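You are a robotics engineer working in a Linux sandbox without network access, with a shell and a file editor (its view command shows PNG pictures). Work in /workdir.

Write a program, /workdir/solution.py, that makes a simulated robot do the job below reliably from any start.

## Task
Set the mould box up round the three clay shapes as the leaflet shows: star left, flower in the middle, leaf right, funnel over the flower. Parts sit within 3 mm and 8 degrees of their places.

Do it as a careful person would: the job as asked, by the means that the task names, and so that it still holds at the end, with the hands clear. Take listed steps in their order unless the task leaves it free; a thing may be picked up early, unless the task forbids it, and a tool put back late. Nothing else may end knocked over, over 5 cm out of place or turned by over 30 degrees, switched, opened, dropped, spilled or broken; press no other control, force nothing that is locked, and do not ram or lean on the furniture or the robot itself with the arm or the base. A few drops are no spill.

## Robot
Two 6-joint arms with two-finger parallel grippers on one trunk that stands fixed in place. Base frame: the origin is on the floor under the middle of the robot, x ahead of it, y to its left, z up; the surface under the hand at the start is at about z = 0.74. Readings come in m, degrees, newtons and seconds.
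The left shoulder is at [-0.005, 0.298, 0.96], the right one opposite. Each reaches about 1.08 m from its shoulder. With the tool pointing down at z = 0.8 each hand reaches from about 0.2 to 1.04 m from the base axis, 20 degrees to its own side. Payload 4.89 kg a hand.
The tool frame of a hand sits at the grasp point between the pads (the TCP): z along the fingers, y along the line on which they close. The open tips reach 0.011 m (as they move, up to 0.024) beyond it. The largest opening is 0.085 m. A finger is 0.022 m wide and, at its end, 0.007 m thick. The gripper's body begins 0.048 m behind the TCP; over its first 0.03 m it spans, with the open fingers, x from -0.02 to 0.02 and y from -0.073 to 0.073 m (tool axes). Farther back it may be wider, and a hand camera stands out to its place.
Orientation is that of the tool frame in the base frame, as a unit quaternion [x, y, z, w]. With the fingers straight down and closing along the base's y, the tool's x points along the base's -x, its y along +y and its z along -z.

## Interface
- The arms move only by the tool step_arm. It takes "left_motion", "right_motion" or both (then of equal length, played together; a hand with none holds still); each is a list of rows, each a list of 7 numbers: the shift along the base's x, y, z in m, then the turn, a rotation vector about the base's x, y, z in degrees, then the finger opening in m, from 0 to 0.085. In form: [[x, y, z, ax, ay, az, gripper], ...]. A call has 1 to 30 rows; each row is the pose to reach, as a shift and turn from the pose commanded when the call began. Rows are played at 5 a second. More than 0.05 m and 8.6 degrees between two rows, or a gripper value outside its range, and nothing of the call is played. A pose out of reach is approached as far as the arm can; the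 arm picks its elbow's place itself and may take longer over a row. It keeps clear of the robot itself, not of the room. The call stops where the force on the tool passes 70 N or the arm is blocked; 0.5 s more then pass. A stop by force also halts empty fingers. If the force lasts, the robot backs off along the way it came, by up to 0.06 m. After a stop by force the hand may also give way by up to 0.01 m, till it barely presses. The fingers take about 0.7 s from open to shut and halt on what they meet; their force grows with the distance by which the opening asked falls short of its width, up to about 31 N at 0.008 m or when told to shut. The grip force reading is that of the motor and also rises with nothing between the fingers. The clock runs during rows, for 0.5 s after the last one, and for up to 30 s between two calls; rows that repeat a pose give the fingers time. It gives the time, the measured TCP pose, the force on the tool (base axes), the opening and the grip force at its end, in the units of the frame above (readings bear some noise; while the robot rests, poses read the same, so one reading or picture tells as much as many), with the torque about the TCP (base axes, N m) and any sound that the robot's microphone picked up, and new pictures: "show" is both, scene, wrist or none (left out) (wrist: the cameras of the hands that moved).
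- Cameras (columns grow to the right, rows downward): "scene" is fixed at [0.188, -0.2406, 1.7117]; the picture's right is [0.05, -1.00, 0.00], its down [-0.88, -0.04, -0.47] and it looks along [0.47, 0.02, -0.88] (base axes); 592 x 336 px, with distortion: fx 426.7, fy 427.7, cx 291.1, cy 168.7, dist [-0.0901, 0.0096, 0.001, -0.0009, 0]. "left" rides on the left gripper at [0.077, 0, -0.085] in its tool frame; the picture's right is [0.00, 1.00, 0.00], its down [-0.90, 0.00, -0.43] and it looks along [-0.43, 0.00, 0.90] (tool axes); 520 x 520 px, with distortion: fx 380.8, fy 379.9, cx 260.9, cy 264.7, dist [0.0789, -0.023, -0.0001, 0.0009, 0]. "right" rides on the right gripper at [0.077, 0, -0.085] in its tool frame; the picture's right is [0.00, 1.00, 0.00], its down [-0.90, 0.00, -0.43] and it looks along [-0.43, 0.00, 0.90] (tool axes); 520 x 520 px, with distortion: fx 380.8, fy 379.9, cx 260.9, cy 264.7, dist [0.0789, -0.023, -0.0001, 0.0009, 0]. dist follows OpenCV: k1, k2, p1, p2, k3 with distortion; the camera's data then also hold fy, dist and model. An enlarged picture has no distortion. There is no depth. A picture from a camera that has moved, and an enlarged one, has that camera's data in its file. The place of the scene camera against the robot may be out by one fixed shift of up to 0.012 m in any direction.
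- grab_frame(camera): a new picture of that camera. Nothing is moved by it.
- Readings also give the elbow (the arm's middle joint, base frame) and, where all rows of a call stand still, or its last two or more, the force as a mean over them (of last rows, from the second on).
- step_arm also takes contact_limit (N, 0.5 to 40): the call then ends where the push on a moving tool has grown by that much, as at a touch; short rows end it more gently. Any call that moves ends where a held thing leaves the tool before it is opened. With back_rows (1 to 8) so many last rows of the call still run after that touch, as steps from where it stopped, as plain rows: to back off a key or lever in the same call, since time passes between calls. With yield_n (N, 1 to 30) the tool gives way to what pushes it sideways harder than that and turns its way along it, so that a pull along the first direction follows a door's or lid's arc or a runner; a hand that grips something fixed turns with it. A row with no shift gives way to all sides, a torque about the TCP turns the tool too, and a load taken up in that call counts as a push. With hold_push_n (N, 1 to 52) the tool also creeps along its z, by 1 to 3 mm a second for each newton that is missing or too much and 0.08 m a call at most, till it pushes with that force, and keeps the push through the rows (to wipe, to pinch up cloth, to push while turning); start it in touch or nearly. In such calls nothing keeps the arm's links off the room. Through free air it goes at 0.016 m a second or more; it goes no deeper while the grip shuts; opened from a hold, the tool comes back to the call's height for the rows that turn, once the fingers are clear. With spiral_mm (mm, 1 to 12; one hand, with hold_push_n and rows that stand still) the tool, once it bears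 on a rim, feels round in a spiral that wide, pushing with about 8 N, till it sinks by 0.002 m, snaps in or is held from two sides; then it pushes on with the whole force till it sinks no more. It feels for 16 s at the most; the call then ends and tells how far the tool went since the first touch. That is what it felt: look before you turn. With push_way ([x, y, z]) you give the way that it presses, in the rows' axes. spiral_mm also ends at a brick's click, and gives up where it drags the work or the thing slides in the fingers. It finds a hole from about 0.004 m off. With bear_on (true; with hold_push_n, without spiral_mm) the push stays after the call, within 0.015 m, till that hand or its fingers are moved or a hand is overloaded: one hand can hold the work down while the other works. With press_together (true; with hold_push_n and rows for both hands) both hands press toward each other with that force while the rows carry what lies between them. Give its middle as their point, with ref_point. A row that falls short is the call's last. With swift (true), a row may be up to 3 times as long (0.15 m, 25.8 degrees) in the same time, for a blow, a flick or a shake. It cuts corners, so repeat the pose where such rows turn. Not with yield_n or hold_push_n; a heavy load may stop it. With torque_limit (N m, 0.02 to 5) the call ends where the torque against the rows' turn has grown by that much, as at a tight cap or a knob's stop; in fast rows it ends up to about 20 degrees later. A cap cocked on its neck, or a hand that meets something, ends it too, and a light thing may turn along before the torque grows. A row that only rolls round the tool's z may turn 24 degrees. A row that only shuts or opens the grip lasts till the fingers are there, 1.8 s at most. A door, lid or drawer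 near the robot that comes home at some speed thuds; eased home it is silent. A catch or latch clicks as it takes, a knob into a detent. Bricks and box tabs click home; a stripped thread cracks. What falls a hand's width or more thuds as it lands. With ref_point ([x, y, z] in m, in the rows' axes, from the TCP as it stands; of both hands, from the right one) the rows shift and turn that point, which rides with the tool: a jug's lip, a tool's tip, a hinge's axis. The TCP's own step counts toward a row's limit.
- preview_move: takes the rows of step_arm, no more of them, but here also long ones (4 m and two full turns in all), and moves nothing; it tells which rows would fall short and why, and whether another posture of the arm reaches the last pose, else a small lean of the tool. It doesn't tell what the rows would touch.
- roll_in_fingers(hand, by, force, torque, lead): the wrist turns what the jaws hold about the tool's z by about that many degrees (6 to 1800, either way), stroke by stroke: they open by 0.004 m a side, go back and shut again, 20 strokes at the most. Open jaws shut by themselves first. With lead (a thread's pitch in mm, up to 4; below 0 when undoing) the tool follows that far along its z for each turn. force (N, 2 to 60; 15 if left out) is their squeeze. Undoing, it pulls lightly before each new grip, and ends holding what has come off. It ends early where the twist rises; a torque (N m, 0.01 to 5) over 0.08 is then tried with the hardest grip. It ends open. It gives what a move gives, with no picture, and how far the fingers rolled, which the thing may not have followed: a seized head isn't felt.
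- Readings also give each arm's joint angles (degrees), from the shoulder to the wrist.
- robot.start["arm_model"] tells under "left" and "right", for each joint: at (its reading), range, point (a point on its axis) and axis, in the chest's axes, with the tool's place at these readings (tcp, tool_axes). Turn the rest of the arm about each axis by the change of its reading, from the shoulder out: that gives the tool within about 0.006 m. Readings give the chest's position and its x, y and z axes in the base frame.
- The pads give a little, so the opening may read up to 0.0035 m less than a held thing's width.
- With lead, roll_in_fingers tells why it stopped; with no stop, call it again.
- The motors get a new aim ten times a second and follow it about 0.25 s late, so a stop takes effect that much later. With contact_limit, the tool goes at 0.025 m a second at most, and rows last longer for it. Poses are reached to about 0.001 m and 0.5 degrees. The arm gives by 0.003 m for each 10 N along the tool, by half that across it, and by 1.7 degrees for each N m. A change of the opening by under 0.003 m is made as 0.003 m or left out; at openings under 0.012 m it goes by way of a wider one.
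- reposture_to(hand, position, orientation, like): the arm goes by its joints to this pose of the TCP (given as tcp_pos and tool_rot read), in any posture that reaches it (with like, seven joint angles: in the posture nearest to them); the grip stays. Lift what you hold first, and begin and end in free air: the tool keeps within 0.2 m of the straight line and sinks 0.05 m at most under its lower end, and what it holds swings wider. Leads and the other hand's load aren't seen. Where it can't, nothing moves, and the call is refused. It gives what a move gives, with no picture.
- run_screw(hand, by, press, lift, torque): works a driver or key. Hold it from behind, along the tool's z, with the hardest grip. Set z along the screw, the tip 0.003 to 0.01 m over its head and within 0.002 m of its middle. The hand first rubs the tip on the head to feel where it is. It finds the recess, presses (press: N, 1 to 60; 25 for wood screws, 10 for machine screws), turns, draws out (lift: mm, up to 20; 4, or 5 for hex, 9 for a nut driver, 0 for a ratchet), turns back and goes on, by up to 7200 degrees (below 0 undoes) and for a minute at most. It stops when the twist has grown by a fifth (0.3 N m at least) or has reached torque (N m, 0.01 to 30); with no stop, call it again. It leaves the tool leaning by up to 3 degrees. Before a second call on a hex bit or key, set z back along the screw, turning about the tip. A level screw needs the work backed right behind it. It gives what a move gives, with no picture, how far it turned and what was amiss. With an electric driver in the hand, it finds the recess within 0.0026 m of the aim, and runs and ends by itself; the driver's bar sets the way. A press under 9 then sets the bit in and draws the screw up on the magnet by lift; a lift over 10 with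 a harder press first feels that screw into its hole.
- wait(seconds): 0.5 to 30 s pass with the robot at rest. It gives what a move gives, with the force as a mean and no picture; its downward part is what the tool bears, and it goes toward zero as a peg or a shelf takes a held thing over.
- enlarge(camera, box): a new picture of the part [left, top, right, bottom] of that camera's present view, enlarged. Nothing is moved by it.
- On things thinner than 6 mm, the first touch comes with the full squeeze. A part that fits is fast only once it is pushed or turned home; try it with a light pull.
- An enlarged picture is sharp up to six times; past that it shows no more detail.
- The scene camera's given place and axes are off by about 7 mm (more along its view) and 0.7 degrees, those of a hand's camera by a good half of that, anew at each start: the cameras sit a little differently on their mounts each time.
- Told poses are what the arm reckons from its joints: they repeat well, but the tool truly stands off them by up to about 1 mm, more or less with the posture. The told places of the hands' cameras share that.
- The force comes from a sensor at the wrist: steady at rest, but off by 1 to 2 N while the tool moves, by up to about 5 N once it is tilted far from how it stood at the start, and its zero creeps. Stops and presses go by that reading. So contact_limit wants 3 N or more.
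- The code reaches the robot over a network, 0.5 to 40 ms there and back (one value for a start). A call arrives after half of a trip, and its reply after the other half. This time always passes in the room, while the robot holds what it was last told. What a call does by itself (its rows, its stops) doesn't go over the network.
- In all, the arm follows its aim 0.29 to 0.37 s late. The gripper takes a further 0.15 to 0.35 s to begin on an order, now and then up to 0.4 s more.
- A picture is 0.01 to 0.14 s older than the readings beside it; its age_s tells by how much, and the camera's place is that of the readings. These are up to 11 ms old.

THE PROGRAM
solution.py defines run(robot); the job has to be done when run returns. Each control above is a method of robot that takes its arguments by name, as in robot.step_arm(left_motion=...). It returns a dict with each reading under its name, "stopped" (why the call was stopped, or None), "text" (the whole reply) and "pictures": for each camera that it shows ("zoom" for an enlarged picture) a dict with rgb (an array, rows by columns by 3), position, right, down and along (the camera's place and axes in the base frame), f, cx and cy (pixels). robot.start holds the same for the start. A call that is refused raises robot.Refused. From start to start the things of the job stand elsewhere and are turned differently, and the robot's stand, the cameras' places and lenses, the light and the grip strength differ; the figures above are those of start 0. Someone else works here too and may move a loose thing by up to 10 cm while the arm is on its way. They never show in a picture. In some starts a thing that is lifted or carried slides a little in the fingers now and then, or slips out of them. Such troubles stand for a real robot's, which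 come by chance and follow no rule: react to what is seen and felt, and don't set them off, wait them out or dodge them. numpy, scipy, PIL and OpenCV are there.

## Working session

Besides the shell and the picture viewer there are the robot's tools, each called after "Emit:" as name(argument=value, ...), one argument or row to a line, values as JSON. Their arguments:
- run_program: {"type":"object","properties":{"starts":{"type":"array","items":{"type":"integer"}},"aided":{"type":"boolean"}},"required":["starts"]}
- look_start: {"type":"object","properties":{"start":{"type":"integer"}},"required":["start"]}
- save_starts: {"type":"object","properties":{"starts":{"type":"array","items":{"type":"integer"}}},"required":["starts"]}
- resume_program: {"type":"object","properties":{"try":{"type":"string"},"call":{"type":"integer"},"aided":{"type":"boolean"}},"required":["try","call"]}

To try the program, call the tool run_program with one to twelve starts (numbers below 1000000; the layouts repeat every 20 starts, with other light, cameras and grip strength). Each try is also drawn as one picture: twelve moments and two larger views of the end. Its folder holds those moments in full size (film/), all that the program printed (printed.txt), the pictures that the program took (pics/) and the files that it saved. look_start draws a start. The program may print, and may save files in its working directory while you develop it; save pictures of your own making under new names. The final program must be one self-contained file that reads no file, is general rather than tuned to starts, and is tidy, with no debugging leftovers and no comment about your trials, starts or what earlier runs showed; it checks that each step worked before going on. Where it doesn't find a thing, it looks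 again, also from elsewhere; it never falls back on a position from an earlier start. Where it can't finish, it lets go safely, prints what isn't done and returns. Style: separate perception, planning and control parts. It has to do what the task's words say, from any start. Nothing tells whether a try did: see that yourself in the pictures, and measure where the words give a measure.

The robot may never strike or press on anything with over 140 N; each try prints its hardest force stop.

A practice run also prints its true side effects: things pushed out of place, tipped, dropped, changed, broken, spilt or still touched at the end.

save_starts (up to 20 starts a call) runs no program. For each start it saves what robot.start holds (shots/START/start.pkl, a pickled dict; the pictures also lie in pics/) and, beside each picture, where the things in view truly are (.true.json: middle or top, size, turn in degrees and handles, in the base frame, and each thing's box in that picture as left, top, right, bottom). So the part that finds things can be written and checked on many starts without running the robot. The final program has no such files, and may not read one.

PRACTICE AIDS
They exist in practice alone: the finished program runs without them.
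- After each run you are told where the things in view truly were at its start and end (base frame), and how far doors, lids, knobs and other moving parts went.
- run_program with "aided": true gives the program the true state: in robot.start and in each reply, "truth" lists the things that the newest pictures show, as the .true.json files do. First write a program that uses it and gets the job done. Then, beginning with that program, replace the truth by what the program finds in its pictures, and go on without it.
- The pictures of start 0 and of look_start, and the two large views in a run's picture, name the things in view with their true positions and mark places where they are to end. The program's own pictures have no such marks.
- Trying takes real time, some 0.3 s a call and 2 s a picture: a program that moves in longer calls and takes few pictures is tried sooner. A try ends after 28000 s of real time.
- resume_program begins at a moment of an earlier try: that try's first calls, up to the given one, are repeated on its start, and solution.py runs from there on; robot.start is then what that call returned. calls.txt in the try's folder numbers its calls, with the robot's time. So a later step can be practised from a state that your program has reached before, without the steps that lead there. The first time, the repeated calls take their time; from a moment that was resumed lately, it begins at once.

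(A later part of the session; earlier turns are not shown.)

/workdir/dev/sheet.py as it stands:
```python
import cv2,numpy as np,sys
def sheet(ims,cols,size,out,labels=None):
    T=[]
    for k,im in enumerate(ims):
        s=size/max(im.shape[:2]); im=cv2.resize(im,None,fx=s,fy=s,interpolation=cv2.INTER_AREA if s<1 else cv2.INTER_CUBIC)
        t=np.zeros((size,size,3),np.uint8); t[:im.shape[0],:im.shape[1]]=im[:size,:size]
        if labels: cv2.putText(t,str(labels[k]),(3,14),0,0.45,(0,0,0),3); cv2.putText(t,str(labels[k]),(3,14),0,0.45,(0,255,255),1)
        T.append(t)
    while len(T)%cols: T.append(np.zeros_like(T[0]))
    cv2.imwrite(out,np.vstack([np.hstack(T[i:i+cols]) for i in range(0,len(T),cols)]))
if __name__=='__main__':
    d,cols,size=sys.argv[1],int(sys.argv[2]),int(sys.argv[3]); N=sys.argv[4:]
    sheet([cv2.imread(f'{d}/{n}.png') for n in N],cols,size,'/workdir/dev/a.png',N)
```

```bash
cd /workdir; wc -l src/*.py dev/*.py; cat src/00_head.py src/01_geometry.py src/02_kit.py
```

```text
   15 src/00_head.py
  169 src/01_geometry.py
  109 src/02_kit.py
   86 src/03_robot_model.py
   80 src/04_pictures.py
  127 src/05_fitting.py
  134 src/06_search.py
   96 src/08_hand.py
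   17 dev/e1.py
   49 dev/e2.py
   37 dev/e3.py
   58 dev/e4.py
   40 dev/env.py
   32 dev/lib0.py
   24 dev/m1.py
   44 dev/m2.py
   20 dev/m3.py
    7 dev/m4.py
   48 dev/meas.py
   18 dev/mont.py
   13 dev/sheet.py
   12 dev/t1.py
   19 dev/tab.py
   18 dev/tab2.py
 1272 total
"""Sets the mould box up round the three clay shapes, in the order of the leaflet.

Perception finds the parts by colour and measures them by matching the edges of their models to
hand-camera pictures. Planning picks grips that are clear of everything both where a part lies
and where it goes, and passes a part from hand to hand where it has to be turned over. Control
moves the arms and lowers each part into its place by touch.
"""
import functools
import itertools
from dataclasses import dataclass, field

import cv2
import numpy as np
from scipy.sparse import csr_matrix
from scipy.spatial.transform import Rotation
# =============================================================================================
# Geometry: rigid motions and solids made of convex pieces
# =============================================================================================

MM = 0.001
UP = np.array([0.0, 0.0, 1.0])


def rigid(rotation=None, shift=(0, 0, 0)):
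    pose = np.eye(4)
    if rotation is not None:
        pose[:3, :3] = rotation
    pose[:3, 3] = shift
    return pose


def spin(axis, degrees):
    """Rotation matrix about an axis, given as 'x', 'y', 'z' or a unit vector."""
    axis = np.eye(3)["xyz".index(axis)] if isinstance(axis, str) else np.asarray(axis, float)
    return cv2.Rodrigues(axis * np.radians(degrees))[0]


def flat_pose(x, y, z, yaw=0.0):
    return rigid(spin("z", yaw), (x, y, z))


def inverse(pose):
    return rigid(pose[:3, :3].T, -pose[:3, :3].T @ pose[:3, 3])


def apply(pose, points):
    return np.asarray(points) @ pose[:3, :3].T + pose[:3, 3]


def shifted(pose, shift):
    return rigid(pose[:3, :3], pose[:3, 3] + shift)


def nudged(pose, twist):
    """The pose moved by twist[:3] and turned about its own origin by twist[3:] (radians)."""
    return rigid(cv2.Rodrigues(np.asarray(twist[3:], float))[0] @ pose[:3, :3], pose[:3, 3] + twist[:3])


def turn_between(first, second):
    """Rotation vector (degrees) that takes the first pose's axes to the second's."""
    return Rotation.from_matrix(second[:3, :3] @ first[:3, :3].T).as_rotvec(degrees=True)


def angle_between(first, second):
    cosine = (np.sum(first[:3, :3] * second[:3, :3]) - 1) / 2
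    return float(np.degrees(np.arccos(np.clip(cosine, -1, 1))))


def distance(first, second):
    return float(np.linalg.norm(first[:3, 3] - second[:3, 3]))


def tilt_of(pose):
    return float(np.degrees(np.arccos(np.clip(pose[2, 2], -1, 1))))


def yaw_of(pose):
    return float(np.degrees(np.arctan2(pose[1, 0], pose[0, 0])))


def unit(vectors):
    vectors = np.asarray(vectors, float)
    return vectors / np.maximum(np.linalg.norm(vectors, axis=-1, keepdims=True), 1e-12)


def between(first, second, share):
    """The pose that share of the way along the straight path between two poses."""
    twist = np.r_[second[:3, 3] - first[:3, 3], np.radians(turn_between(first, second))]
    return nudged(first, twist * share)


def circle(radius, centre=(0, 0), corners=24):
    angle = 2 * np.pi * np.arange(corners) / corners
    return np.asarray(centre) + radius * np.stack([np.cos(angle), np.sin(angle)], 1)


def rectangle(x0, x1, y0, y1):
    return np.array([[x0, y0], [x1, y0], [x1, y1], [x0, y1]], float)


def loft(*levels):
    """A convex piece through anticlockwise outlines, each given as (outline, height) in mm."""
    return np.array([np.c_[outline, np.full(len(outline), z)] for outline, z in levels]) * MM


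def block(x0, x1, y0, y1, z0, z1):
    return loft((rectangle(x0, x1, y0, y1), z0), (rectangle(x0, x1, y0, y1), z1))


def turned(*profile, centre=(0, 0), corners=24):
    """A convex body of revolution through (radius, height) pairs in mm."""
    return loft(*[(circle(radius, centre, corners), z) for radius, z in profile])


def faces_and_edges(rings):
    """Face planes (normal, offset) and edges (start, end, normal, normal) of a lofted piece."""
    ahead = np.roll(rings, -1, axis=1)
    sides = unit(np.cross(ahead[:-1] - rings[:-1], rings[1:] - rings[:-1]))
    caps = np.broadcast_to(UP, rings[:1].shape)
    bands = np.concatenate([-caps, sides, caps])
    planes = np.vstack([np.c_[sides.reshape(-1, 3), np.sum(sides * rings[:-1], -1).ravel()],
                        np.r_[-UP, -rings[0, 0, 2]], np.r_[UP, rings[-1, 0, 2]]])
    level = np.stack([rings, ahead, bands[:-1], bands[1:]], 2).reshape(-1, 4, 3)
    rising = np.stack([rings[:-1], rings[1:], np.roll(sides, 1, axis=1), sides], 2).reshape(-1, 4, 3)
    return planes, np.concatenate([level, rising])


class Solid:
    """A union of convex pieces, with points along its edges for matching against pictures."""

    def __init__(self, pieces, spacing=1.5 * MM, drawn=()):
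        self.pieces = [piece.reshape(-1, 3) for piece in pieces]
        self.corners = np.vstack(self.pieces)
        self.centre = (self.corners.min(0) + self.corners.max(0)) / 2
        self.radius = float(np.linalg.norm(self.corners - self.centre, axis=1).max())
        planes, edges = zip(*map(faces_and_edges, pieces))
        self.starts = np.cumsum([0] + [len(p) for p in planes[:-1]])
        self.planes = np.vstack(planes)
        self.points, self.tangents, self.left, self.right = self._edge_points(np.concatenate(edges), spacing, drawn)
        self.sharp = np.sum(self.left * self.right, 1) < np.cos(np.radians(40))

    def _edge_points(self, edges, spacing, drawn):
        """Samples the edges that lie on the outside, and outlines drawn on upward faces."""
        def sample(edges):
            counts = np.maximum(1, np.round(np.linalg.norm(edges[:, 1] - edges[:, 0], axis=1) / spacing)).astype(int)
            share = np.concatenate([(np.arange(n) + 0.5) / n for n in counts])[:, None]
            start, end, left, right = np.repeat(edges, counts, 0).transpose(1, 0, 2)
            return start + share * (end - start), unit(end - start), left, right

        points, tangents, left, right = sample(edges)
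        outside = np.ones(len(points), bool)
        for face, other in ((left, right), (right, left)):
            along_face = -unit(other - face * np.sum(face * other, 1, keepdims=True))
            outside &= self.depth(points + 0.05 * MM * (face + along_face)) > 0
        found = [values[outside] for values in (points, tangents, left, right)]
        for outline in drawn:
            ring = loft(outline)[0]
            up = np.broadcast_to(UP, ring.shape)
            extra = sample(np.stack([ring, np.roll(ring, -1, 0), up, -up], 1))
            found = [np.vstack(pair) for pair in zip(found, extra)]
        return found

    def depth(self, points):
        """Distance of points from the surface (at most the true one), negative inside."""
        heights = points @ self.planes[:, :3].T - self.planes[:, 3]
        return np.maximum.reduceat(heights, self.starts, axis=-1).min(-1)

    def hides(self, points, eye, margin=-0.2 * MM):
        """Which points the solid, grown by margin, hides from the eye (all in its own frame)."""
        heights = points @ self.planes[:, :3].T - self.planes[:, 3] - margin
        slopes = (eye - points) @ self.planes[:, :3].T
        slopes[np.abs(slopes) < 1e-9] = 1e-9
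        crossing = -heights / slopes
        enter = np.maximum.reduceat(np.where(slopes < 0, crossing, 0.0), self.starts, axis=1)
        leave = np.minimum.reduceat(np.where(slopes > 0, crossing, 1.0), self.starts, axis=1)
        return (np.maximum(enter, 0) < np.minimum(leave, 1)).any(1)

    def visible_edges(self, eye):
        """Indices of the edge points seen from the eye, and which of them lie on a contour."""
        rays = eye - self.points
        left, right = np.sum(rays * self.left, 1) > 0, np.sum(rays * self.right, 1) > 0
        index = np.flatnonzero((left != right) | (left & self.sharp))
        index = index[~self.hides(self.points[index], eye)]
        return index, (left != right)[index]
# =============================================================================================
# Models of the kit. Sizes are in mm. The base's frame lies in the middle of its top, with x
# from the FRONT label to the back and y to the left; every part's z is up once it is in place.
# =============================================================================================

HALF_TURNS = (0, 180)
SOCKET_Y = {"star": 42, "flower": 0, "leaf": -42}
HOLES = ((-26, -21), (26, 21))
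WALL_X, WALL_Y, GROOVE_DEPTH, WALL_HEIGHT = 40.5, 68, 12, 52
BASE_HEIGHT, BOARD_HEIGHT = 22 * MM, 12 * MM


@dataclass(eq=False)
class Kind:
    """A sort of part: its shape, the ways to grip it, and where it goes on the base."""
    name: str
    solid: Solid
    turns: tuple                # turns about z (degrees) that leave it the same
    jaw_axes: list              # directions in which the jaws can close on it
    places: list                # poses in the base's frame
    entry: float                # how far it sinks from meeting its seat to sitting in it
    look_alikes: tuple = ()     # turns about z that change nothing but the way its peg lies


def level_axes(*degrees):
    return [spin("z", angle)[:, 0] for angle in degrees]


def place(x, y, z=0.0, yaw=0.0):
    return flat_pose(x * MM, y * MM, z * MM, yaw)


PEG = loft((rectangle(-5, 5, -2, 2), -10), (rectangle(-6, 6, -3, 3), -8.5), (rectangle(-6, 6, -3, 3), 0))


def clay_shape(name, outlines, ornament, jaws, look_alikes):
    pieces = [loft((outline, 0), (outline, 11)) for outline in outlines] + [ornament, PEG]
    return Kind(name, Solid(pieces, 1.2 * MM), HALF_TURNS, level_axes(*jaws), [place(0, SOCKET_Y[name])],
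                10 * MM, look_alikes)


def make_star():
    ray = np.array([[0, 0], [9.05, -5.22], [17.3, 0], [9.05, 5.22]])
    rays = [ray @ spin("z", 60 * k)[:2, :2].T for k in range(6)]
    return clay_shape("star", rays, turned((6, 10.5), (5.6, 13)), (90, 30, 150, 0), (60, 120))


def make_flower():
    petals = [circle(5.8, 10.7 * spin("z", 30 + 60 * k)[:2, 0], 18) for k in range(6)]
    return clay_shape("flower", petals + [circle(10, corners=6)], turned((5.5, 10.5), (5.3, 13)),
                      (0, 60, 120, 90), (60, 120))


def make_leaf():
    along = np.linspace(-21, 21, 15)[:-1]
    arc = np.c_[along, 11.4 - np.sqrt(23.9 ** 2 - along ** 2)]
    rib = circle(1, corners=12)
    return clay_shape("leaf", [np.vstack([arc, -arc])], loft((rib * [13, 2.2], 10.5), (rib * [9, 1], 13)), (90, 0), ())


def make_stud():
    pieces = [turned((6.4, 0), (6.4, 10.5), (4.7, 14)), turned((1.5, -10), (2.5, -8.5), (2.5, 0), corners=16)]
    return Kind("stud", Solid(pieces, 0.8 * MM), tuple(range(0, 360, 15)), level_axes(90),
                [place(*hole) for hole in HOLES], 10 * MM)


def make_wall(name, length, places, entry):
    half = length / 2
    sheet = loft((rectangle(-half + 1, half - 1, -2, 2), 0), (rectangle(-half, half, -3, 3), 2),
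                 (rectangle(-half, half, -3, 3), WALL_HEIGHT))
    return Kind(name, Solid([sheet], 2 * MM), HALF_TURNS, level_axes(90, 0) + [UP], places, entry)


def make_clip():
    out, slot, end = 8.7, 3.7, 24.3
    pieces = [block(-out, end, -out, out, 12, 18), block(-out, out, -out, end, 12, 18),
              block(-out, end, -out, -slot, 0, 18), block(-out, -slot, -out, end, 0, 18),
              block(slot, end, slot, out, 0, 18), block(slot, out, slot, end, 0, 18)]
    z = WALL_HEIGHT - GROOVE_DEPTH - 12
    corners = ((-1, -1, 0), (1, 1, 180), (1, -1, 90), (-1, 1, 270))
    return Kind("clip", Solid(pieces), (0,), level_axes(0, 90) + [UP],
                [place(x * WALL_X, y * WALL_Y, z, yaw) for x, y, yaw in corners], 12 * MM)


def make_bridge():
    pieces = [block(-51, 51, -12, 12, 8, 14), block(-37, 37, -12, 12, 0, 14), block(44, 51, -12, 12, 0, 14),
              block(-51, -44, -12, 12, 0, 14), turned((9.4, 14), (23, 32), (23, 42), corners=36)]
    return Kind("bridge", Solid(pieces, 2 * MM, drawn=[(circle(21.3, corners=36), 42)]), HALF_TURNS,
                level_axes(90, 0, 45, 135, 60, 120), [place(0, 0, WALL_HEIGHT - GROOVE_DEPTH - 8)], 8 * MM)


def make_base():
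    x, y = WALL_X + 3.35, WALL_Y + 3.35
    pieces = [block(-67, 67, -95, 95, -22, -GROOVE_DEPTH), block(6.65 - x, x - 6.65, 6.65 - y, y - 6.65, -22, 0),
              block(x, 67, -95, 95, -22, 0), block(-67, -x, -95, 95, -22, 0),
              block(-67, 67, y, 95, -22, 0), block(-67, 67, -95, -y, -22, 0)]
    drawn = [rectangle(-6.4, 6.4, at - 3.4, at + 3.4) for at in SOCKET_Y.values()]
    drawn += [circle(2.8, hole, 12) for hole in HOLES] + [LABEL]
    return Solid(pieces, 2.5 * MM, drawn=[(outline, 0) for outline in drawn])


LABEL = rectangle(-62.2, -50, -30.2, 30.2)
BASE = make_base()
STUD, STAR, FLOWER, LEAF, CLIP, BRIDGE = make_stud(), make_star(), make_flower(), make_leaf(), make_clip(), make_bridge()
LONG_WALL = make_wall("long wall", 142, [place(x, 0, -GROOVE_DEPTH, 90) for x in (WALL_X, -WALL_X)], GROOVE_DEPTH * MM)
SHORT_WALL = make_wall("short wall", 74, [place(0, y, -GROOVE_DEPTH) for y in (WALL_Y, -WALL_Y)], WALL_HEIGHT * MM)
SHAPES, WALLS = (STAR, FLOWER, LEAF), (LONG_WALL, SHORT_WALL)
LEAFLET_STEPS = ((STUD,), SHAPES, (LONG_WALL,), (SHORT_WALL,), (CLIP,), (BRIDGE,))
KINDS = [kind for step in LEAFLET_STEPS for kind in step]
```

```bash
cd /workdir; cat src/03_robot_model.py src/04_pictures.py src/05_fitting.py
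```

```text
# =============================================================================================
# Models of the robot: gripper shape and arm kinematics
# =============================================================================================

WIDEST = 0.085
PAD_HALF_WIDTH = 11 * MM
PAD_LENGTH = 37.5 * MM
TOOL_DOWN = np.diag([-1.0, 1.0, -1.0])


def tip_reach(opening):
    """How far the fingertips reach beyond the TCP; the linkage swings them out as they close."""
    return np.sqrt(0.0575 ** 2 - (opening / 2 - 0.0057) ** 2) - 0.033


@functools.lru_cache(maxsize=None)
def gripper_solid(opening_mm, fingers_only=False):
    """The gripper with its camera, in the tool frame."""
    half, tip = opening_mm / 2, tip_reach(opening_mm * MM) / MM
    pieces = []
    for side in (1, -1):
        def finger(x, y0, y1, z0, z1):
            return block(-x, x, *sorted((side * y0, side * y1)), z0, z1)
        pieces += [finger(11, half, half + 7.3, tip - 37.5, tip),
                   finger(7.5, half + 7, half + 13.5, tip - 40, tip - 5.5),
                   finger(14, half + 1, half + 32, tip - 56, tip - 36),
                   finger(19.5, 8, max(half + 33, 62), -95, tip - 50)]
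    if not fingers_only:
        pieces += [block(-20, 20, -40, 40, -100, -48), turned((41, -160), (41, -90), corners=12),
                   block(55, 103, -17, 17, -122, -82), block(-58, -30, -17, 17, -118, -74)]
    return Solid(pieces, spacing=3 * MM)


def gripper_at(opening, fingers_only=False):
    return gripper_solid(int(round(opening / MM)), fingers_only)


class Kinematics:
    """Forward and inverse kinematics of one arm, kept to the posture that it starts in."""

    def __init__(self, start, side):
        model = start["arm_model"][side]
        self.used = [i for i, axis in enumerate(model["axis"]) if any(axis)]
        chest = rigid(np.array(start["chest axes"], float).T, start["chest position"])
        self.rest = np.array(model["at"], float)[self.used]
        self.points = apply(chest, np.array(model["point"], float)[self.used])
        self.axes = unit(np.array(model["axis"], float)[self.used] @ chest[:3, :3].T)
        self.tool = chest @ rigid(Rotation.from_matrix(np.array(model["tool_axes"]).T).as_matrix(), model["tcp"])
        self.low, self.high = (np.array(model["range"], float)[self.used] + [4, -4]).T
        self.low[2] = max(self.low[2], 12)                                 # elbow not stretched
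        self.low[4], self.high[4] = 18, min(self.high[4], 162)             # wrist not singular

    def forward(self, joints):
        """The tool's pose, and a point on and the direction of each joint's axis."""
        motion, points, axes = np.eye(4), [], []
        for point, axis, angle in zip(self.points, self.axes, joints - self.rest):
            points.append(apply(motion, point))
            axes.append(motion[:3, :3] @ axis)
            rotation = spin(axis, angle)
            motion = motion @ rigid(rotation, point - rotation @ point)
        return motion @ self.tool, np.array(points), np.array(axes)

    def inverse(self, goal, seed=None):
        """Joint angles that reach the pose within their ranges, or None."""
        joints = np.array(self.rest if seed is None else seed, float)
        for _ in range(40):
            pose, points, axes = self.forward(joints)
            error = np.r_[goal[:3, 3] - pose[:3, 3], 0.3 * cv2.Rodrigues(goal[:3, :3] @ pose[:3, :3].T)[0].ravel()]
            if np.linalg.norm(error) < 0.2 * MM and angle_between(pose, goal) < 1:
                joints[5] = (joints[5] + 180) % 360 - 180
                return joints if np.all((joints >= self.low) & (joints <= self.high)) else None
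            jacobian = np.c_[np.cross(axes, pose[:3, 3] - points), 0.3 * axes].T
            step = np.degrees(np.linalg.solve(jacobian.T @ jacobian + 1e-5 * np.eye(6), jacobian.T @ error))
            joints += step * min(1.0, 25 / (np.abs(step[:5]).max() + 1e-9))
            joints[:5] = np.clip(joints[:5], self.low[:5] - 3, self.high[:5] + 3)
        return None

    def link_balls(self, joints):
        """Centres of balls of LINK_RADIUS that cover the forearm and the wrist."""
        pose, points, axes = self.forward(joints)
        elbow, wrist = points[2], points[3]
        chain = [elbow + share * (wrist - elbow) for share in np.linspace(0, 1, 6)]
        return np.array(chain + [points[4], points[5], points[5] + 0.06 * pose[:3, 2]])


LINK_RADIUS = 0.07
# =============================================================================================
# Perception: pictures
# =============================================================================================

class Camera:
    """A hand camera: its lens, and its mount in the tool frame as told and as calibrated."""

    def __init__(self, start, side):
        data = start["pictures"][side]
        tool = rigid(Rotation.from_quat(start[side + "_tool_rot"]).as_matrix(), start[side + "_tcp_pos"])
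        self.told_mount = inverse(tool) @ rigid(camera_axes(data), data["position"])
        self.mount = self.told_mount.copy()
        self.f, self.centre = data["f"], np.array([data["cx"], data["cy"]])
        self.size = np.array(data["rgb"].shape[1::-1])


def camera_axes(data):
    return Rotation.from_matrix(np.stack([data["right"], data["down"], data["along"]], 1)).as_matrix()


class Picture:
    """A hand-camera picture free of distortion, with the tool's pose when it was taken."""

    def __init__(self, data, camera, tcp, opening):
        self.camera, self.opening = camera, opening
        self.tool = rigid(camera_axes(data) @ camera.told_mount[:3, :3].T, tcp)
        self.f, self.centre = float(data["f"]), np.array([data["cx"], data["cy"]], float)
        self.rgb = np.asarray(data["rgb"], np.uint8)
        if data.get("dist") is not None:
            lens = np.array([[self.f, 0, self.centre[0]], [0, data.get("fy", self.f), self.centre[1]], [0, 0, 1]])
            ideal = np.array([[self.f, 0, self.centre[0]], [0, self.f, self.centre[1]], [0, 0, 1]])
            maps = cv2.initUndistortRectifyMap(lens, np.asarray(data["dist"], float), None, ideal,
                                               self.rgb.shape[1::-1], cv2.CV_32FC1)
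            self.rgb = cv2.remap(self.rgb, *maps, cv2.INTER_LINEAR, borderMode=cv2.BORDER_REPLICATE)
        self.size = np.array(self.rgb.shape[1::-1])
        self._blurred = {}

    @property
    def pose(self):
        return self.tool @ self.camera.mount

    def project(self, points):
        local = apply(inverse(self.pose), points)
        return local[..., :2] / np.maximum(local[..., 2:], 1e-3) * self.f + self.centre

    def rays(self, pixels):
        flat = (np.asarray(pixels, float) - self.centre) / self.f
        return np.concatenate([flat, np.ones_like(flat[..., :1])], -1) @ self.pose[:3, :3].T

    def on_level(self, pixels, z):
        """Where the pixels' rays meet the horizontal plane at height z."""
        eye, rays = self.pose[:3, 3], self.rays(pixels)
        return eye + rays * (z - eye[2]) / np.minimum(rays[..., 2:], -1e-3)

    def pixel_size(self, point):
        """The length that one pixel spans at that point."""
        return max(apply(inverse(self.pose), point)[2], 0.02) / self.f

    def holds(self, pixels, border=3):
        return np.all((pixels >= border) & (pixels < self.size - border), axis=-1)

    def blurred(self, sigma):
        sigma = 2 ** (round(2 * np.log2(sigma)) / 2)
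        if sigma not in self._blurred:
            if len(self._blurred) > 4:
                self._blurred.clear()
            self._blurred[sigma] = cv2.GaussianBlur(self.rgb.astype(np.float32), (0, 0), sigma)
        return self._blurred[sigma]

    def behind_fingers(self, points, margin=1.2 * MM):
        to_tool = inverse(self.tool)
        fingers = gripper_at(self.opening, fingers_only=True)
        return fingers.hides(apply(to_tool, points), self.camera.mount[:3, 3], margin)


def sample(image, pixels):
    pixels = np.asarray(pixels, np.float32)
    grid = pixels.reshape(len(pixels), -1, 2)
    values = cv2.remap(image, grid[..., 0], grid[..., 1], cv2.INTER_LINEAR, borderMode=cv2.BORDER_REPLICATE)
    return values.reshape(pixels.shape[:-1] + image.shape[2:])
# =============================================================================================
# Perception: fitting the edges of a solid to pictures
# =============================================================================================

FREE = np.r_[[20 * MM] * 3, np.radians([30, 30, 30])]
LEVEL = np.r_[20 * MM, 20 * MM, 0.2 * MM, np.radians([0.03, 0.03, 20])]
COARSE_TO_FINE = np.array([4, 2.5, 1.5, 1, 0.7]) * MM
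CLEAR_CONTRAST = 0.07


@dataclass
class Fit:
    pose: np.ndarray
    support: float      # the share of the edges in view that the pictures bear out
    seen: int           # how many edge points are in view


class Edges:
    """The edge points of a solid that a picture should show, and the contrasts found near them."""

    def __init__(self, solid, pose, picture, hiders, reach):
        camera = picture.pose
        eye = camera[:3, 3]
        index, contour = solid.visible_edges(apply(inverse(pose), eye))
        points = apply(pose, solid.points[index])
        tangents = solid.tangents[index] @ pose[:3, :3].T
        keep = picture.holds(picture.project(points)) & ~picture.behind_fingers(points)
        keep &= np.abs(np.sum(tangents * unit(points - eye), 1)) < 0.97
        for other, other_pose in hiders:
            back = inverse(other_pose)
            keep[keep] = ~other.hides(apply(back, points[keep]), apply(back, eye), -0.3 * MM) if keep.any() else []
        self.index, self.points, self.weight = index[keep], points[keep], np.where(contour, 1.0, 0.5)[keep]
        self.pixel = picture.pixel_size(apply(pose, solid.centre))
        self.pixels = picture.project(self.points)
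        along = unit(picture.project(self.points + 0.1 * MM * tangents[keep]) - self.pixels)
        normals = np.c_[-along[:, 1], along[:, 0]]
        local = apply(inverse(camera), self.points)
        slope = np.c_[normals, -np.sum(normals * local[:, :2], 1) / local[:, 2]]
        self.gradient = slope @ camera[:3, :3].T * (picture.f * self.pixel / local[:, 2:])
        self.offsets = self.strengths = np.zeros((0, 3))
        if len(self.points):
            self._find_contrasts(picture, along, normals, max(reach / self.pixel, 2.5))

    def _find_contrasts(self, picture, along, normals, reach):
        """Keeps the three best steps in colour along each point's normal."""
        sigma = max(0.8, reach / 9, 0.07 * MM / self.pixel)
        stride = sigma * 0.7
        steps = np.arange(-np.ceil(reach / stride) - 2, np.ceil(reach / stride) + 3) * stride
        line = self.pixels[:, None] + normals[:, None] * steps[:, None]
        image = picture.blurred(sigma)
        profile = sum(sample(image, line + k * 2 * sigma * along[:, None]) for k in (-1, 0, 1)) / 3
        change = np.linalg.norm(profile[:, 2:] - profile[:, :-2], axis=2)
        before, middle, after = change[:, :-2], change[:, 1:-1], change[:, 2:]
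        contrast = middle / (profile[:, 2:-2].mean(2) + 40)
        peaks = np.where((middle >= before) & (middle > after), contrast, 0)
        best = np.argsort(-peaks, axis=1)[:, :3]
        fine = 0.5 * (before - after) / np.minimum(before - 2 * middle + after, -1e-6)
        self.offsets = np.take_along_axis(steps[2:-2] + stride * np.clip(fine, -1, 1), best, 1) * self.pixel
        self.strengths = np.clip(np.take_along_axis(peaks, best, 1) / CLEAR_CONTRAST - 0.25, 0, 1)

    def jacobian(self, pivot):
        return np.c_[self.gradient, np.cross(self.points - pivot, self.gradient)]

    def match(self, moved, spread):
        """The offset of the likeliest contrast for each point and its weight in a fit."""
        spread = max(spread, 0.8 * self.pixel)
        weights = self.strengths / (1 + ((self.offsets - moved[:, None]) / spread) ** 2) ** 2
        best = weights.argmax(1)[:, None]
        noise = max(0.15 * MM, 0.4 * self.pixel) * np.sqrt(max(1.0, len(moved) / 40))
        return (np.take_along_axis(self.offsets, best, 1)[:, 0],
                np.take_along_axis(weights, best, 1)[:, 0] * self.weight / noise ** 2)

    def borne_out(self):
        tolerance = max(0.45 * MM, 0.9 * self.pixel)
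        return np.max(self.strengths * np.exp(-(self.offsets / tolerance) ** 4), 1, initial=0)


def solve_step(edges, jacobians, stiffness, pull, reach):
    """Robust least squares over the edges, with a prior of that stiffness that pulls the step."""
    step = np.zeros(len(pull))
    for spread in reach * np.array([0.9, 0.6, 0.4, 0.3]):
        matrix, vector = stiffness.copy(), stiffness @ pull
        for found, jacobian in zip(edges, jacobians):
            if len(jacobian):
                offsets, weights = found.match(jacobian @ step, spread)
                matrix += jacobian.T @ (jacobian * weights[:, None])
                vector += jacobian.T @ (weights * offsets)
        step = np.linalg.solve(matrix, vector)
    return step


def judge(solid, pose, pictures, hiders=()):
    edges = [Edges(solid, pose, picture, hiders, 1 * MM) for picture in pictures]
    weights = np.concatenate([found.weight for found in edges])
    borne_out = np.concatenate([found.borne_out() for found in edges])
    return Fit(pose, float(weights @ borne_out / max(weights.sum(), 10)), len(weights))


def fit_pose(solid, pose, pictures, slack=FREE, hiders=(), reaches=COARSE_TO_FINE, expected=None, axes=None):
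    """Moves a solid from a nearby pose onto the edges that the pictures show.

    slack is the doubt about the expected pose, along and about the given axes; hiders are
    (solid, pose) pairs that may be in front of it."""
    expected = pose if expected is None else expected
    frame = np.kron(np.eye(2), np.eye(3) if axes is None else axes)
    stiffness = frame @ np.diag(1 / slack ** 2) @ frame.T
    for reach in reaches:
        edges = [Edges(solid, pose, picture, hiders, reach) for picture in pictures]
        pull = np.r_[expected[:3, 3] - pose[:3, 3], np.radians(turn_between(pose, expected))]
        jacobians = [found.jacobian(pose[:3, 3]) for found in edges]
        pose = nudged(pose, solve_step(edges, jacobians, stiffness, pull, reach))
    return judge(solid, pose, pictures, hiders)


def calibrate(camera, base, pictures):
    """Finds the camera's true mount and the base's pose from pictures of it from several sides."""
    slack = np.r_[[10 * MM] * 3, np.radians([0.02, 0.02, 5]), [4 * MM] * 3, np.radians([0.4] * 3)]
    for reach in np.array([9, 7, 5, 4, 3, 2, 1.5, 1, 1, 1]) * MM:
        edges = [Edges(BASE, base, picture, (), reach) for picture in pictures]
        jacobians = [np.c_[found.jacobian(base[:3, 3]),
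                           -found.jacobian(picture.pose[:3, 3]) @ np.kron(np.eye(2), picture.tool[:3, :3])]
                     for found, picture in zip(edges, pictures)]
        pull = np.r_[np.zeros(6), (camera.told_mount - camera.mount)[:3, 3],
                     np.radians(turn_between(camera.mount, camera.told_mount))]
        step = solve_step(edges, jacobians, np.diag(1 / slack ** 2), pull, reach)
        base, camera.mount = nudged(base, step[:6]), nudged(camera.mount, step[6:])
    return judge(BASE, base, pictures)
```

```bash
cd /workdir; cat src/06_search.py src/08_hand.py dev/env.py dev/t1.py
```

```text
# =============================================================================================
# Perception: finding the pose of a part that may lie any way up
# =============================================================================================

TEMPLATE_RADIUS, TEMPLATE_SHIFT, EDGE_BINS = 18, 13, 8
TEMPLATE_SIZE = 2 * (TEMPLATE_RADIUS + 2) + 1


def viewing_span(kind):
    return 0.16 + 1.7 * kind.solid.radius


def facing(direction):
    """Axes whose z lies along the direction."""
    z = unit(direction)
    x = unit(np.cross(np.eye(3)[np.argmin(np.abs(z))], z))
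    return np.stack([x, np.cross(z, x), z], 1)


def edge_bins(directions):
    return np.round(np.arctan2(directions[..., 1], directions[..., 0]) / np.pi * EDGE_BINS).astype(int) % EDGE_BINS


class Templates:
    """A part's visible edges from all round, as a sparse matrix to correlate with an EdgeField."""

    def __init__(self, kind, count=330, rolls=32):
        solid, span = kind.solid, viewing_span(kind)
        z = 1 - 2 * (np.arange(count) + 0.5) / count
        angle = np.arange(count) * np.pi * (3 - np.sqrt(5))
        directions = np.c_[np.sqrt(1 - z * z)[:, None] * np.c_[np.cos(angle), np.sin(angle)], z]
        self.directions = np.vstack([directions, UP, -UP])
        self.visible = []
        for direction in self.directions:
            index, contour = solid.visible_edges(solid.centre + span * direction)
            foreshortening = np.linalg.norm(np.cross(solid.tangents[index], direction), axis=1)
            length = np.cumsum(np.where(contour, 1.0, 0.5) * foreshortening)
            self.visible.append(index[np.searchsorted(length, (np.arange(70) + 0.5) / 70 * length[-1])])
        sector = max(2 * np.pi / len(kind.turns), 0.5)
        distinct = np.flatnonzero(np.r_[angle % (2 * np.pi) <= sector, True, True])
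        turns = np.array([spin("z", roll) for roll in np.arange(rolls) * 360 / rolls])
        rotations, cells = [], []
        for k in distinct:
            rotation = turns @ facing(-self.directions[k]).T
            points = (solid.points[self.visible[k]] - solid.centre) @ rotation.transpose(0, 2, 1)
            flat = points[..., :2] * span / (span + points[..., 2:]) * TEMPLATE_RADIUS / solid.radius
            column, row = np.moveaxis(np.round(flat).astype(int) + TEMPLATE_SIZE // 2, -1, 0)
            bins = edge_bins(solid.tangents[self.visible[k]] @ rotation.transpose(0, 2, 1))
            rotations.append(rotation)
            cells.append((bins * TEMPLATE_SIZE + row) * TEMPLATE_SIZE + column)
        self.rotations, cells = np.concatenate(rotations), np.concatenate(cells)
        self.matrix = csr_matrix((np.full(cells.size, 1 / cells.shape[1], np.float32), cells.ravel(),
                                  np.arange(0, cells.size + 1, cells.shape[1])),
                                 shape=(len(cells), EDGE_BINS * TEMPLATE_SIZE ** 2))


templates_of = functools.lru_cache(maxsize=None)(Templates)


class EdgeField:
    """How near each pixel round a spot lies to an edge of each direction, looking straight at it."""

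    def __init__(self, picture, spot, radius):
        self.eye = picture.pose[:3, 3]
        self.axes, self.span = facing(spot - self.eye), np.linalg.norm(spot - self.eye)
        self.f = TEMPLATE_RADIUS * self.span / radius
        self.half = TEMPLATE_SIZE // 2 + TEMPLATE_SHIFT
        steps = np.arange(-2 * self.half, 2 * self.half + 1) / (2 * self.f)
        rays = np.stack(np.broadcast_arrays(steps[None, :], steps[:, None], 1.0), -1) @ self.axes.T
        points = self.eye + rays * self.span
        pixels = picture.project(points)
        patch = sample(picture.blurred(max(0.6, 0.3 * picture.f / self.f)), pixels)
        right, down = (cv2.Sobel(patch, cv2.CV_32F, *order) / 4 for order in ((1, 0), (0, 1)))
        changes = np.array([np.linalg.norm(down * np.cos(a) - right * np.sin(a), axis=2)
                            for a in np.arange(EDGE_BINS) * np.pi / EDGE_BINS])
        strongest = changes.max(0) + 1e-6
        ridge = (strongest / cv2.dilate(strongest, np.ones((5, 5)))) ** 2
        strength = np.clip(strongest / (patch.mean(2) + 40) / (2 * CLEAR_CONTRAST) - 0.2, 0, 1) * ridge
        strength *= picture.holds(pixels)
        self.maps = np.array([cv2.GaussianBlur(cv2.dilate(layer, np.ones((4, 4))), (0, 0), 1.6)[::2, ::2]
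                              for layer in (strength * (changes / strongest) ** 5).astype(np.float32)])

    def best_matches(self, templates, count):
        """Rotations and lines of sight of the templates that match best."""
        windows = np.lib.stride_tricks.sliding_window_view(self.maps, (TEMPLATE_SIZE,) * 2, (1, 2))
        scores = templates.matrix @ windows.transpose(0, 3, 4, 1, 2).reshape(templates.matrix.shape[1], -1)
        for k in np.argsort(-scores.max(1))[:count]:
            row, column = np.array(np.unravel_index(scores[k].argmax(), windows.shape[1:3])) - TEMPLATE_SHIFT
            yield self.axes @ templates.rotations[k], self.axes @ [column / self.f, row / self.f, 1]

    def score(self, kind, rotation, centres):
        """How well the part, turned like that, matches with its middle at each of the centres."""
        solid, templates = kind.solid, templates_of(kind)
        index = templates.visible[np.argmax(templates.directions @ (rotation.T @ (self.eye - centres.mean(0))))]
        points = (centres[:, None] + (solid.points[index] - solid.centre) @ rotation.T - self.eye) @ self.axes
        cells = np.round(points[..., :2] / points[..., 2:] * self.f).astype(int) + self.half
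        column, row = np.moveaxis(np.clip(cells, 0, 2 * self.half), -1, 0)
        return self.maps[edge_bins(solid.tangents[index] @ rotation.T @ self.axes), row, column].mean(1)


def pose_gap(kind, first, second, turns=None):
    """Shift and angle between two poses of a part, counting its symmetry."""
    shift = np.linalg.norm(apply(first, kind.solid.centre) - apply(second, kind.solid.centre))
    if len(kind.turns) > 2:
        return shift, tilt_of(inverse(first) @ second)
    return shift, min(angle_between(first, second @ flat_pose(0, 0, 0, turn)) for turn in turns or kind.turns)


def search_pose(kind, spot, pictures, hiders=(), tries=14):
    """The best fit of the part, in any attitude, near the spot."""
    solid = kind.solid
    fields = [EdgeField(picture, spot, solid.radius) for picture in pictures]
    guesses = []
    for own in fields:
        depths = own.span + np.linspace(-1, 1, 25) * max(0.8 * solid.radius, 18 * MM)
        for rotation, ray in own.best_matches(templates_of(kind), 150):
            centres = own.eye + depths[:, None] * ray
            scores = sum(field.score(kind, rotation, centres) for field in fields)
            scores -= 0.02 * np.abs(np.linspace(-1, 1, len(depths)))
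            guesses.append((scores.max(), rigid(rotation, centres[scores.argmax()] - rotation @ solid.centre)))
    all_turns = [turn + extra for turn in kind.turns for extra in (0,) + kind.look_alikes]
    tried, fits = [], []
    for _, pose in sorted(guesses, key=lambda guess: -guess[0]):
        gaps = (pose_gap(kind, pose, other, all_turns) for other in tried)
        if not any(shift < 0.2 * solid.radius and angle < 17 for shift, angle in gaps):
            tried.append(pose)
            reaches = np.r_[0.16, 0.11, 0.07] * solid.radius + 0.5 * MM
            fits.append(fit_pose(solid, pose, pictures, hiders=hiders, reaches=np.r_[reaches, 1.2 * MM]))
            if len(tried) == tries:
                break
    best = sorted(fits, key=lambda fit: -fit.support)[:3]
    variants = [fit.pose for fit in best] + [best[0].pose @ flat_pose(0, 0, 0, turn) for turn in kind.look_alikes]
    return max((fit_pose(solid, pose, pictures, hiders=hiders, reaches=COARSE_TO_FINE[1:]) for pose in variants),
               key=lambda fit: fit.support)
# =============================================================================================
# Control: one arm with its gripper and camera
# =============================================================================================

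class Trouble(Exception):
    """A step did not work; the message tells what was seen or felt."""


class Hand:
    def __init__(self, robot, side):
        self.robot, self.side = robot, side
        self.kinematics = Kinematics(robot.start, side)
        self.camera = Camera(robot.start, side)
        self.reading = robot.start
        self.aim = self.pose
        self.opening = min(WIDEST, self.width)

    @property
    def pose(self):
        rotation = Rotation.from_quat(self.reading[self.side + "_tool_rot"]).as_matrix()
        return rigid(rotation, self.reading[self.side + "_tcp_pos"])

    @property
    def joints(self):
        return np.array(self.reading[self.side + "_joint angles"], float)[self.kinematics.used]

    @property
    def width(self):
        return float(self.reading[self.side + "_width"])

    @property
    def force(self):
        return np.array(self.reading[self.side + "_ft_force"], float)

    def play(self, poses, **options):
        """Plays poses as rows; returns why the robot stopped early, or None."""
        poses = list(poses)
        while poses:
            count = 1
            while count < min(30, len(poses)) and angle_between(self.aim, poses[count]) < 160:
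                count += 1
            rows = [np.r_[pose[:3, 3] - self.aim[:3, 3], turn_between(self.aim, pose), self.opening].tolist()
                    for pose in poses[:count]]
            self.reading = self.robot.step_arm(**{self.side + "_motion": rows}, **options)
            self.aim, poses = poses[count - 1], poses[count:]
            if self.reading["stopped"]:
                self.aim = self.pose
                return self.reading["stopped"]
        return None

    def move(self, *goals, stride=0.04, **options):
        """Goes along straight lines through the goals, easing into the last one."""
        poses, last = [], self.aim
        for goal in goals:
            count = int(np.ceil(max(distance(last, goal) / stride, angle_between(last, goal) / 8, 1e-6)))
            poses += [between(last, goal, (k + 1) / count) for k in range(count)]
            last = goal
        eased = between(poses[-2] if len(poses) > 1 else self.aim, last, 0.8)
        return self.play(poses[:-1] + [eased, last, last], **options)

    def swing(self, goal):
        """Poses along a straight line to the goal that turn the way the joints allow."""
        start, end = self.joints, self.kinematics.inverse(goal)
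        if end is None:
            raise Trouble(f"the {self.side} arm cannot reach {goal[:3, 3].round(3)}")
        count = int(np.ceil(np.abs(end - start).max() / 24))
        poses = []
        for share in np.arange(1, count) / max(count, 1):
            rotation = self.kinematics.forward(start + share * (end - start))[0][:3, :3]
            poses.append(rigid(rotation, between(self.aim, goal, share)[:3, 3]))
        return poses + [goal]

    def set_opening(self, opening):
        self.opening = float(np.clip(opening, 0, WIDEST))
        return self.play([self.aim] * 3)

    def look(self, point=None, half_width=None):
        """The whole view, or an enlargement that shows half_width round the point."""
        camera = self.camera
        if point is None:
            data = self.robot.grab_frame(camera=self.side)["pictures"][self.side]
        else:
            local = apply(inverse(self.pose @ camera.mount), point)
            half = np.clip(camera.f * half_width / local[2], camera.size.min() / 12, camera.size.min() / 2 - 12)
            middle = np.clip(local[:2] / local[2] * camera.f + camera.centre, half, camera.size - half)
            box = [int(value) for value in np.r_[middle - half, middle + half]]
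            data = self.robot.enlarge(camera=self.side, box=box)["pictures"]["zoom"]
        return Picture(data, camera, self.pose[:3, 3], self.width)

    def view_pose(self, point, span, heading, slant):
        """The tool pose that looks at the point from span away, slant degrees off the vertical,
        along the heading."""
        along = self.camera.mount[:3, 2]
        own_slant = np.degrees(np.arctan2(-along[0], along[2]))
        rotation = spin("z", heading) @ spin("y", own_slant - slant) @ TOOL_DOWN
        return rigid(rotation, point - rotation @ (span * along + self.camera.mount[:3, 3]))
import glob, pickle, sys, time, os
os.environ.setdefault('OMP_NUM_THREADS','1'); os.environ.setdefault('OPENBLAS_NUM_THREADS','1')
_src=''.join(open(f).read()+'\n\n' for f in sorted(glob.glob('/workdir/src/*.py')))
open('/tmp/_all.py','w').write(_src)
exec(compile(_src,'/tmp/_all.py','exec'))
from sheet import sheet
np.set_printoptions(suppress=True,linewidth=200,precision=3)
def load(i):
    f=sorted(glob.glob(f'/workdir/runs/*_start{i}/data.pkl'))[-1]; D=pickle.load(open(f,'rb'))
    cams={s:Camera(D['start'],s) for s in('left','right')}; P=[]
    for o in D['pics']:
        d=dict(o['data'],rgb=cv2.imdecode(o['data']['rgb'],1)); p=Picture(d,cams[o['side']],o['tcp'],o['width']); p.name=o['name']; p.side=o['side']; p.truth=o['truth']; P.append(p)
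    D['cams']=cams; D['P']=P; return D
def bgr(p): return p.rgb[:,:,::-1].copy()
STARTS=[0,1,2,3,4,6,9,10,11,12,13,15,16,19]
def calib(D,verbose=False):
    B=flat_pose(*D['B']); out={}
    for s,c in D['cams'].items():
        f=calibrate(c,shifted(B,[.003,-.002,.002]),[p for p in D['P'] if p.name=='calib' and p.side==s]); out[s]=f
        if verbose: print(s,((f.pose[:3,3]-D['B'])*1e3).round(2),round(yaw_of(f.pose),2),round(f.support,2),((c.mount-c.told_mount)[:3,3]*1e3).round(1),turn_between(c.told_mount,c.mount).round(2),end=' | ')
    if verbose: print()
    return out
def overlay(p,items,hiders=(),scale=1):
    im=bgr(p)
    for solid,pose in items:
        e=Edges(solid,pose,p,hiders,MM)
        for u,b in zip(e.pixels,e.borne_out()): cv2.circle(im,tuple(np.round(u*16).astype(int).tolist()),int(20*scale),(0,255,0) if b>.5 else (0,0,255),-1,cv2.LINE_AA,4)
    return im
KN={k.name:k for k in KINDS}
def groups(D):
    P=[p for p in D['P'] if p.name.startswith('close') and 'wall' not in p.name]; out=[]
    for p in P:
        n=p.name.split()[-1]; ts=[t for t in p.truth if n in t['name']]
        if not ts:
            if out and out[-1][0]==n: out[-1][2].append(p)
            continue
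        t=min(ts,key=lambda t:np.linalg.norm(p.project(np.array(t['centre']))-260))
        if out and out[-1][0]==n and out[-1][1]['centre']==t['centre']: out[-1][2].append(p)
        else: out.append((n,t,[p]))
    return out
from env import *
rng=np.random.default_rng(0); res={}
for i in STARTS:
    D=load(i); print(i,end=' '); calib(D,True); bad=[]
    for n,t,P in groups(D):
        k=KN[n]; t0=time.time(); spot=np.array(t['centre'])+rng.uniform(-1,1,3)*.005
        f=search_pose(k,spot,P[:2]); c=apply(f.pose,k.solid.centre); e=(c-t['centre'])*1e3
        res[i,n,tuple(t['centre'])]=f.pose
        ok=np.linalg.norm(e)<2 and abs(tilt_of(f.pose)-t['tilt'])<4
        bad.append(f"{n}:{f.support:.2f}"+('' if ok else f" BAD{e.round(1)} {tilt_of(f.pose):.0f}/{t['tilt']}")+f" {time.time()-t0:.1f}s")
    print('   ',' '.join(bad),flush=True)
pickle.dump(res,open('poses.pkl','wb'))
```

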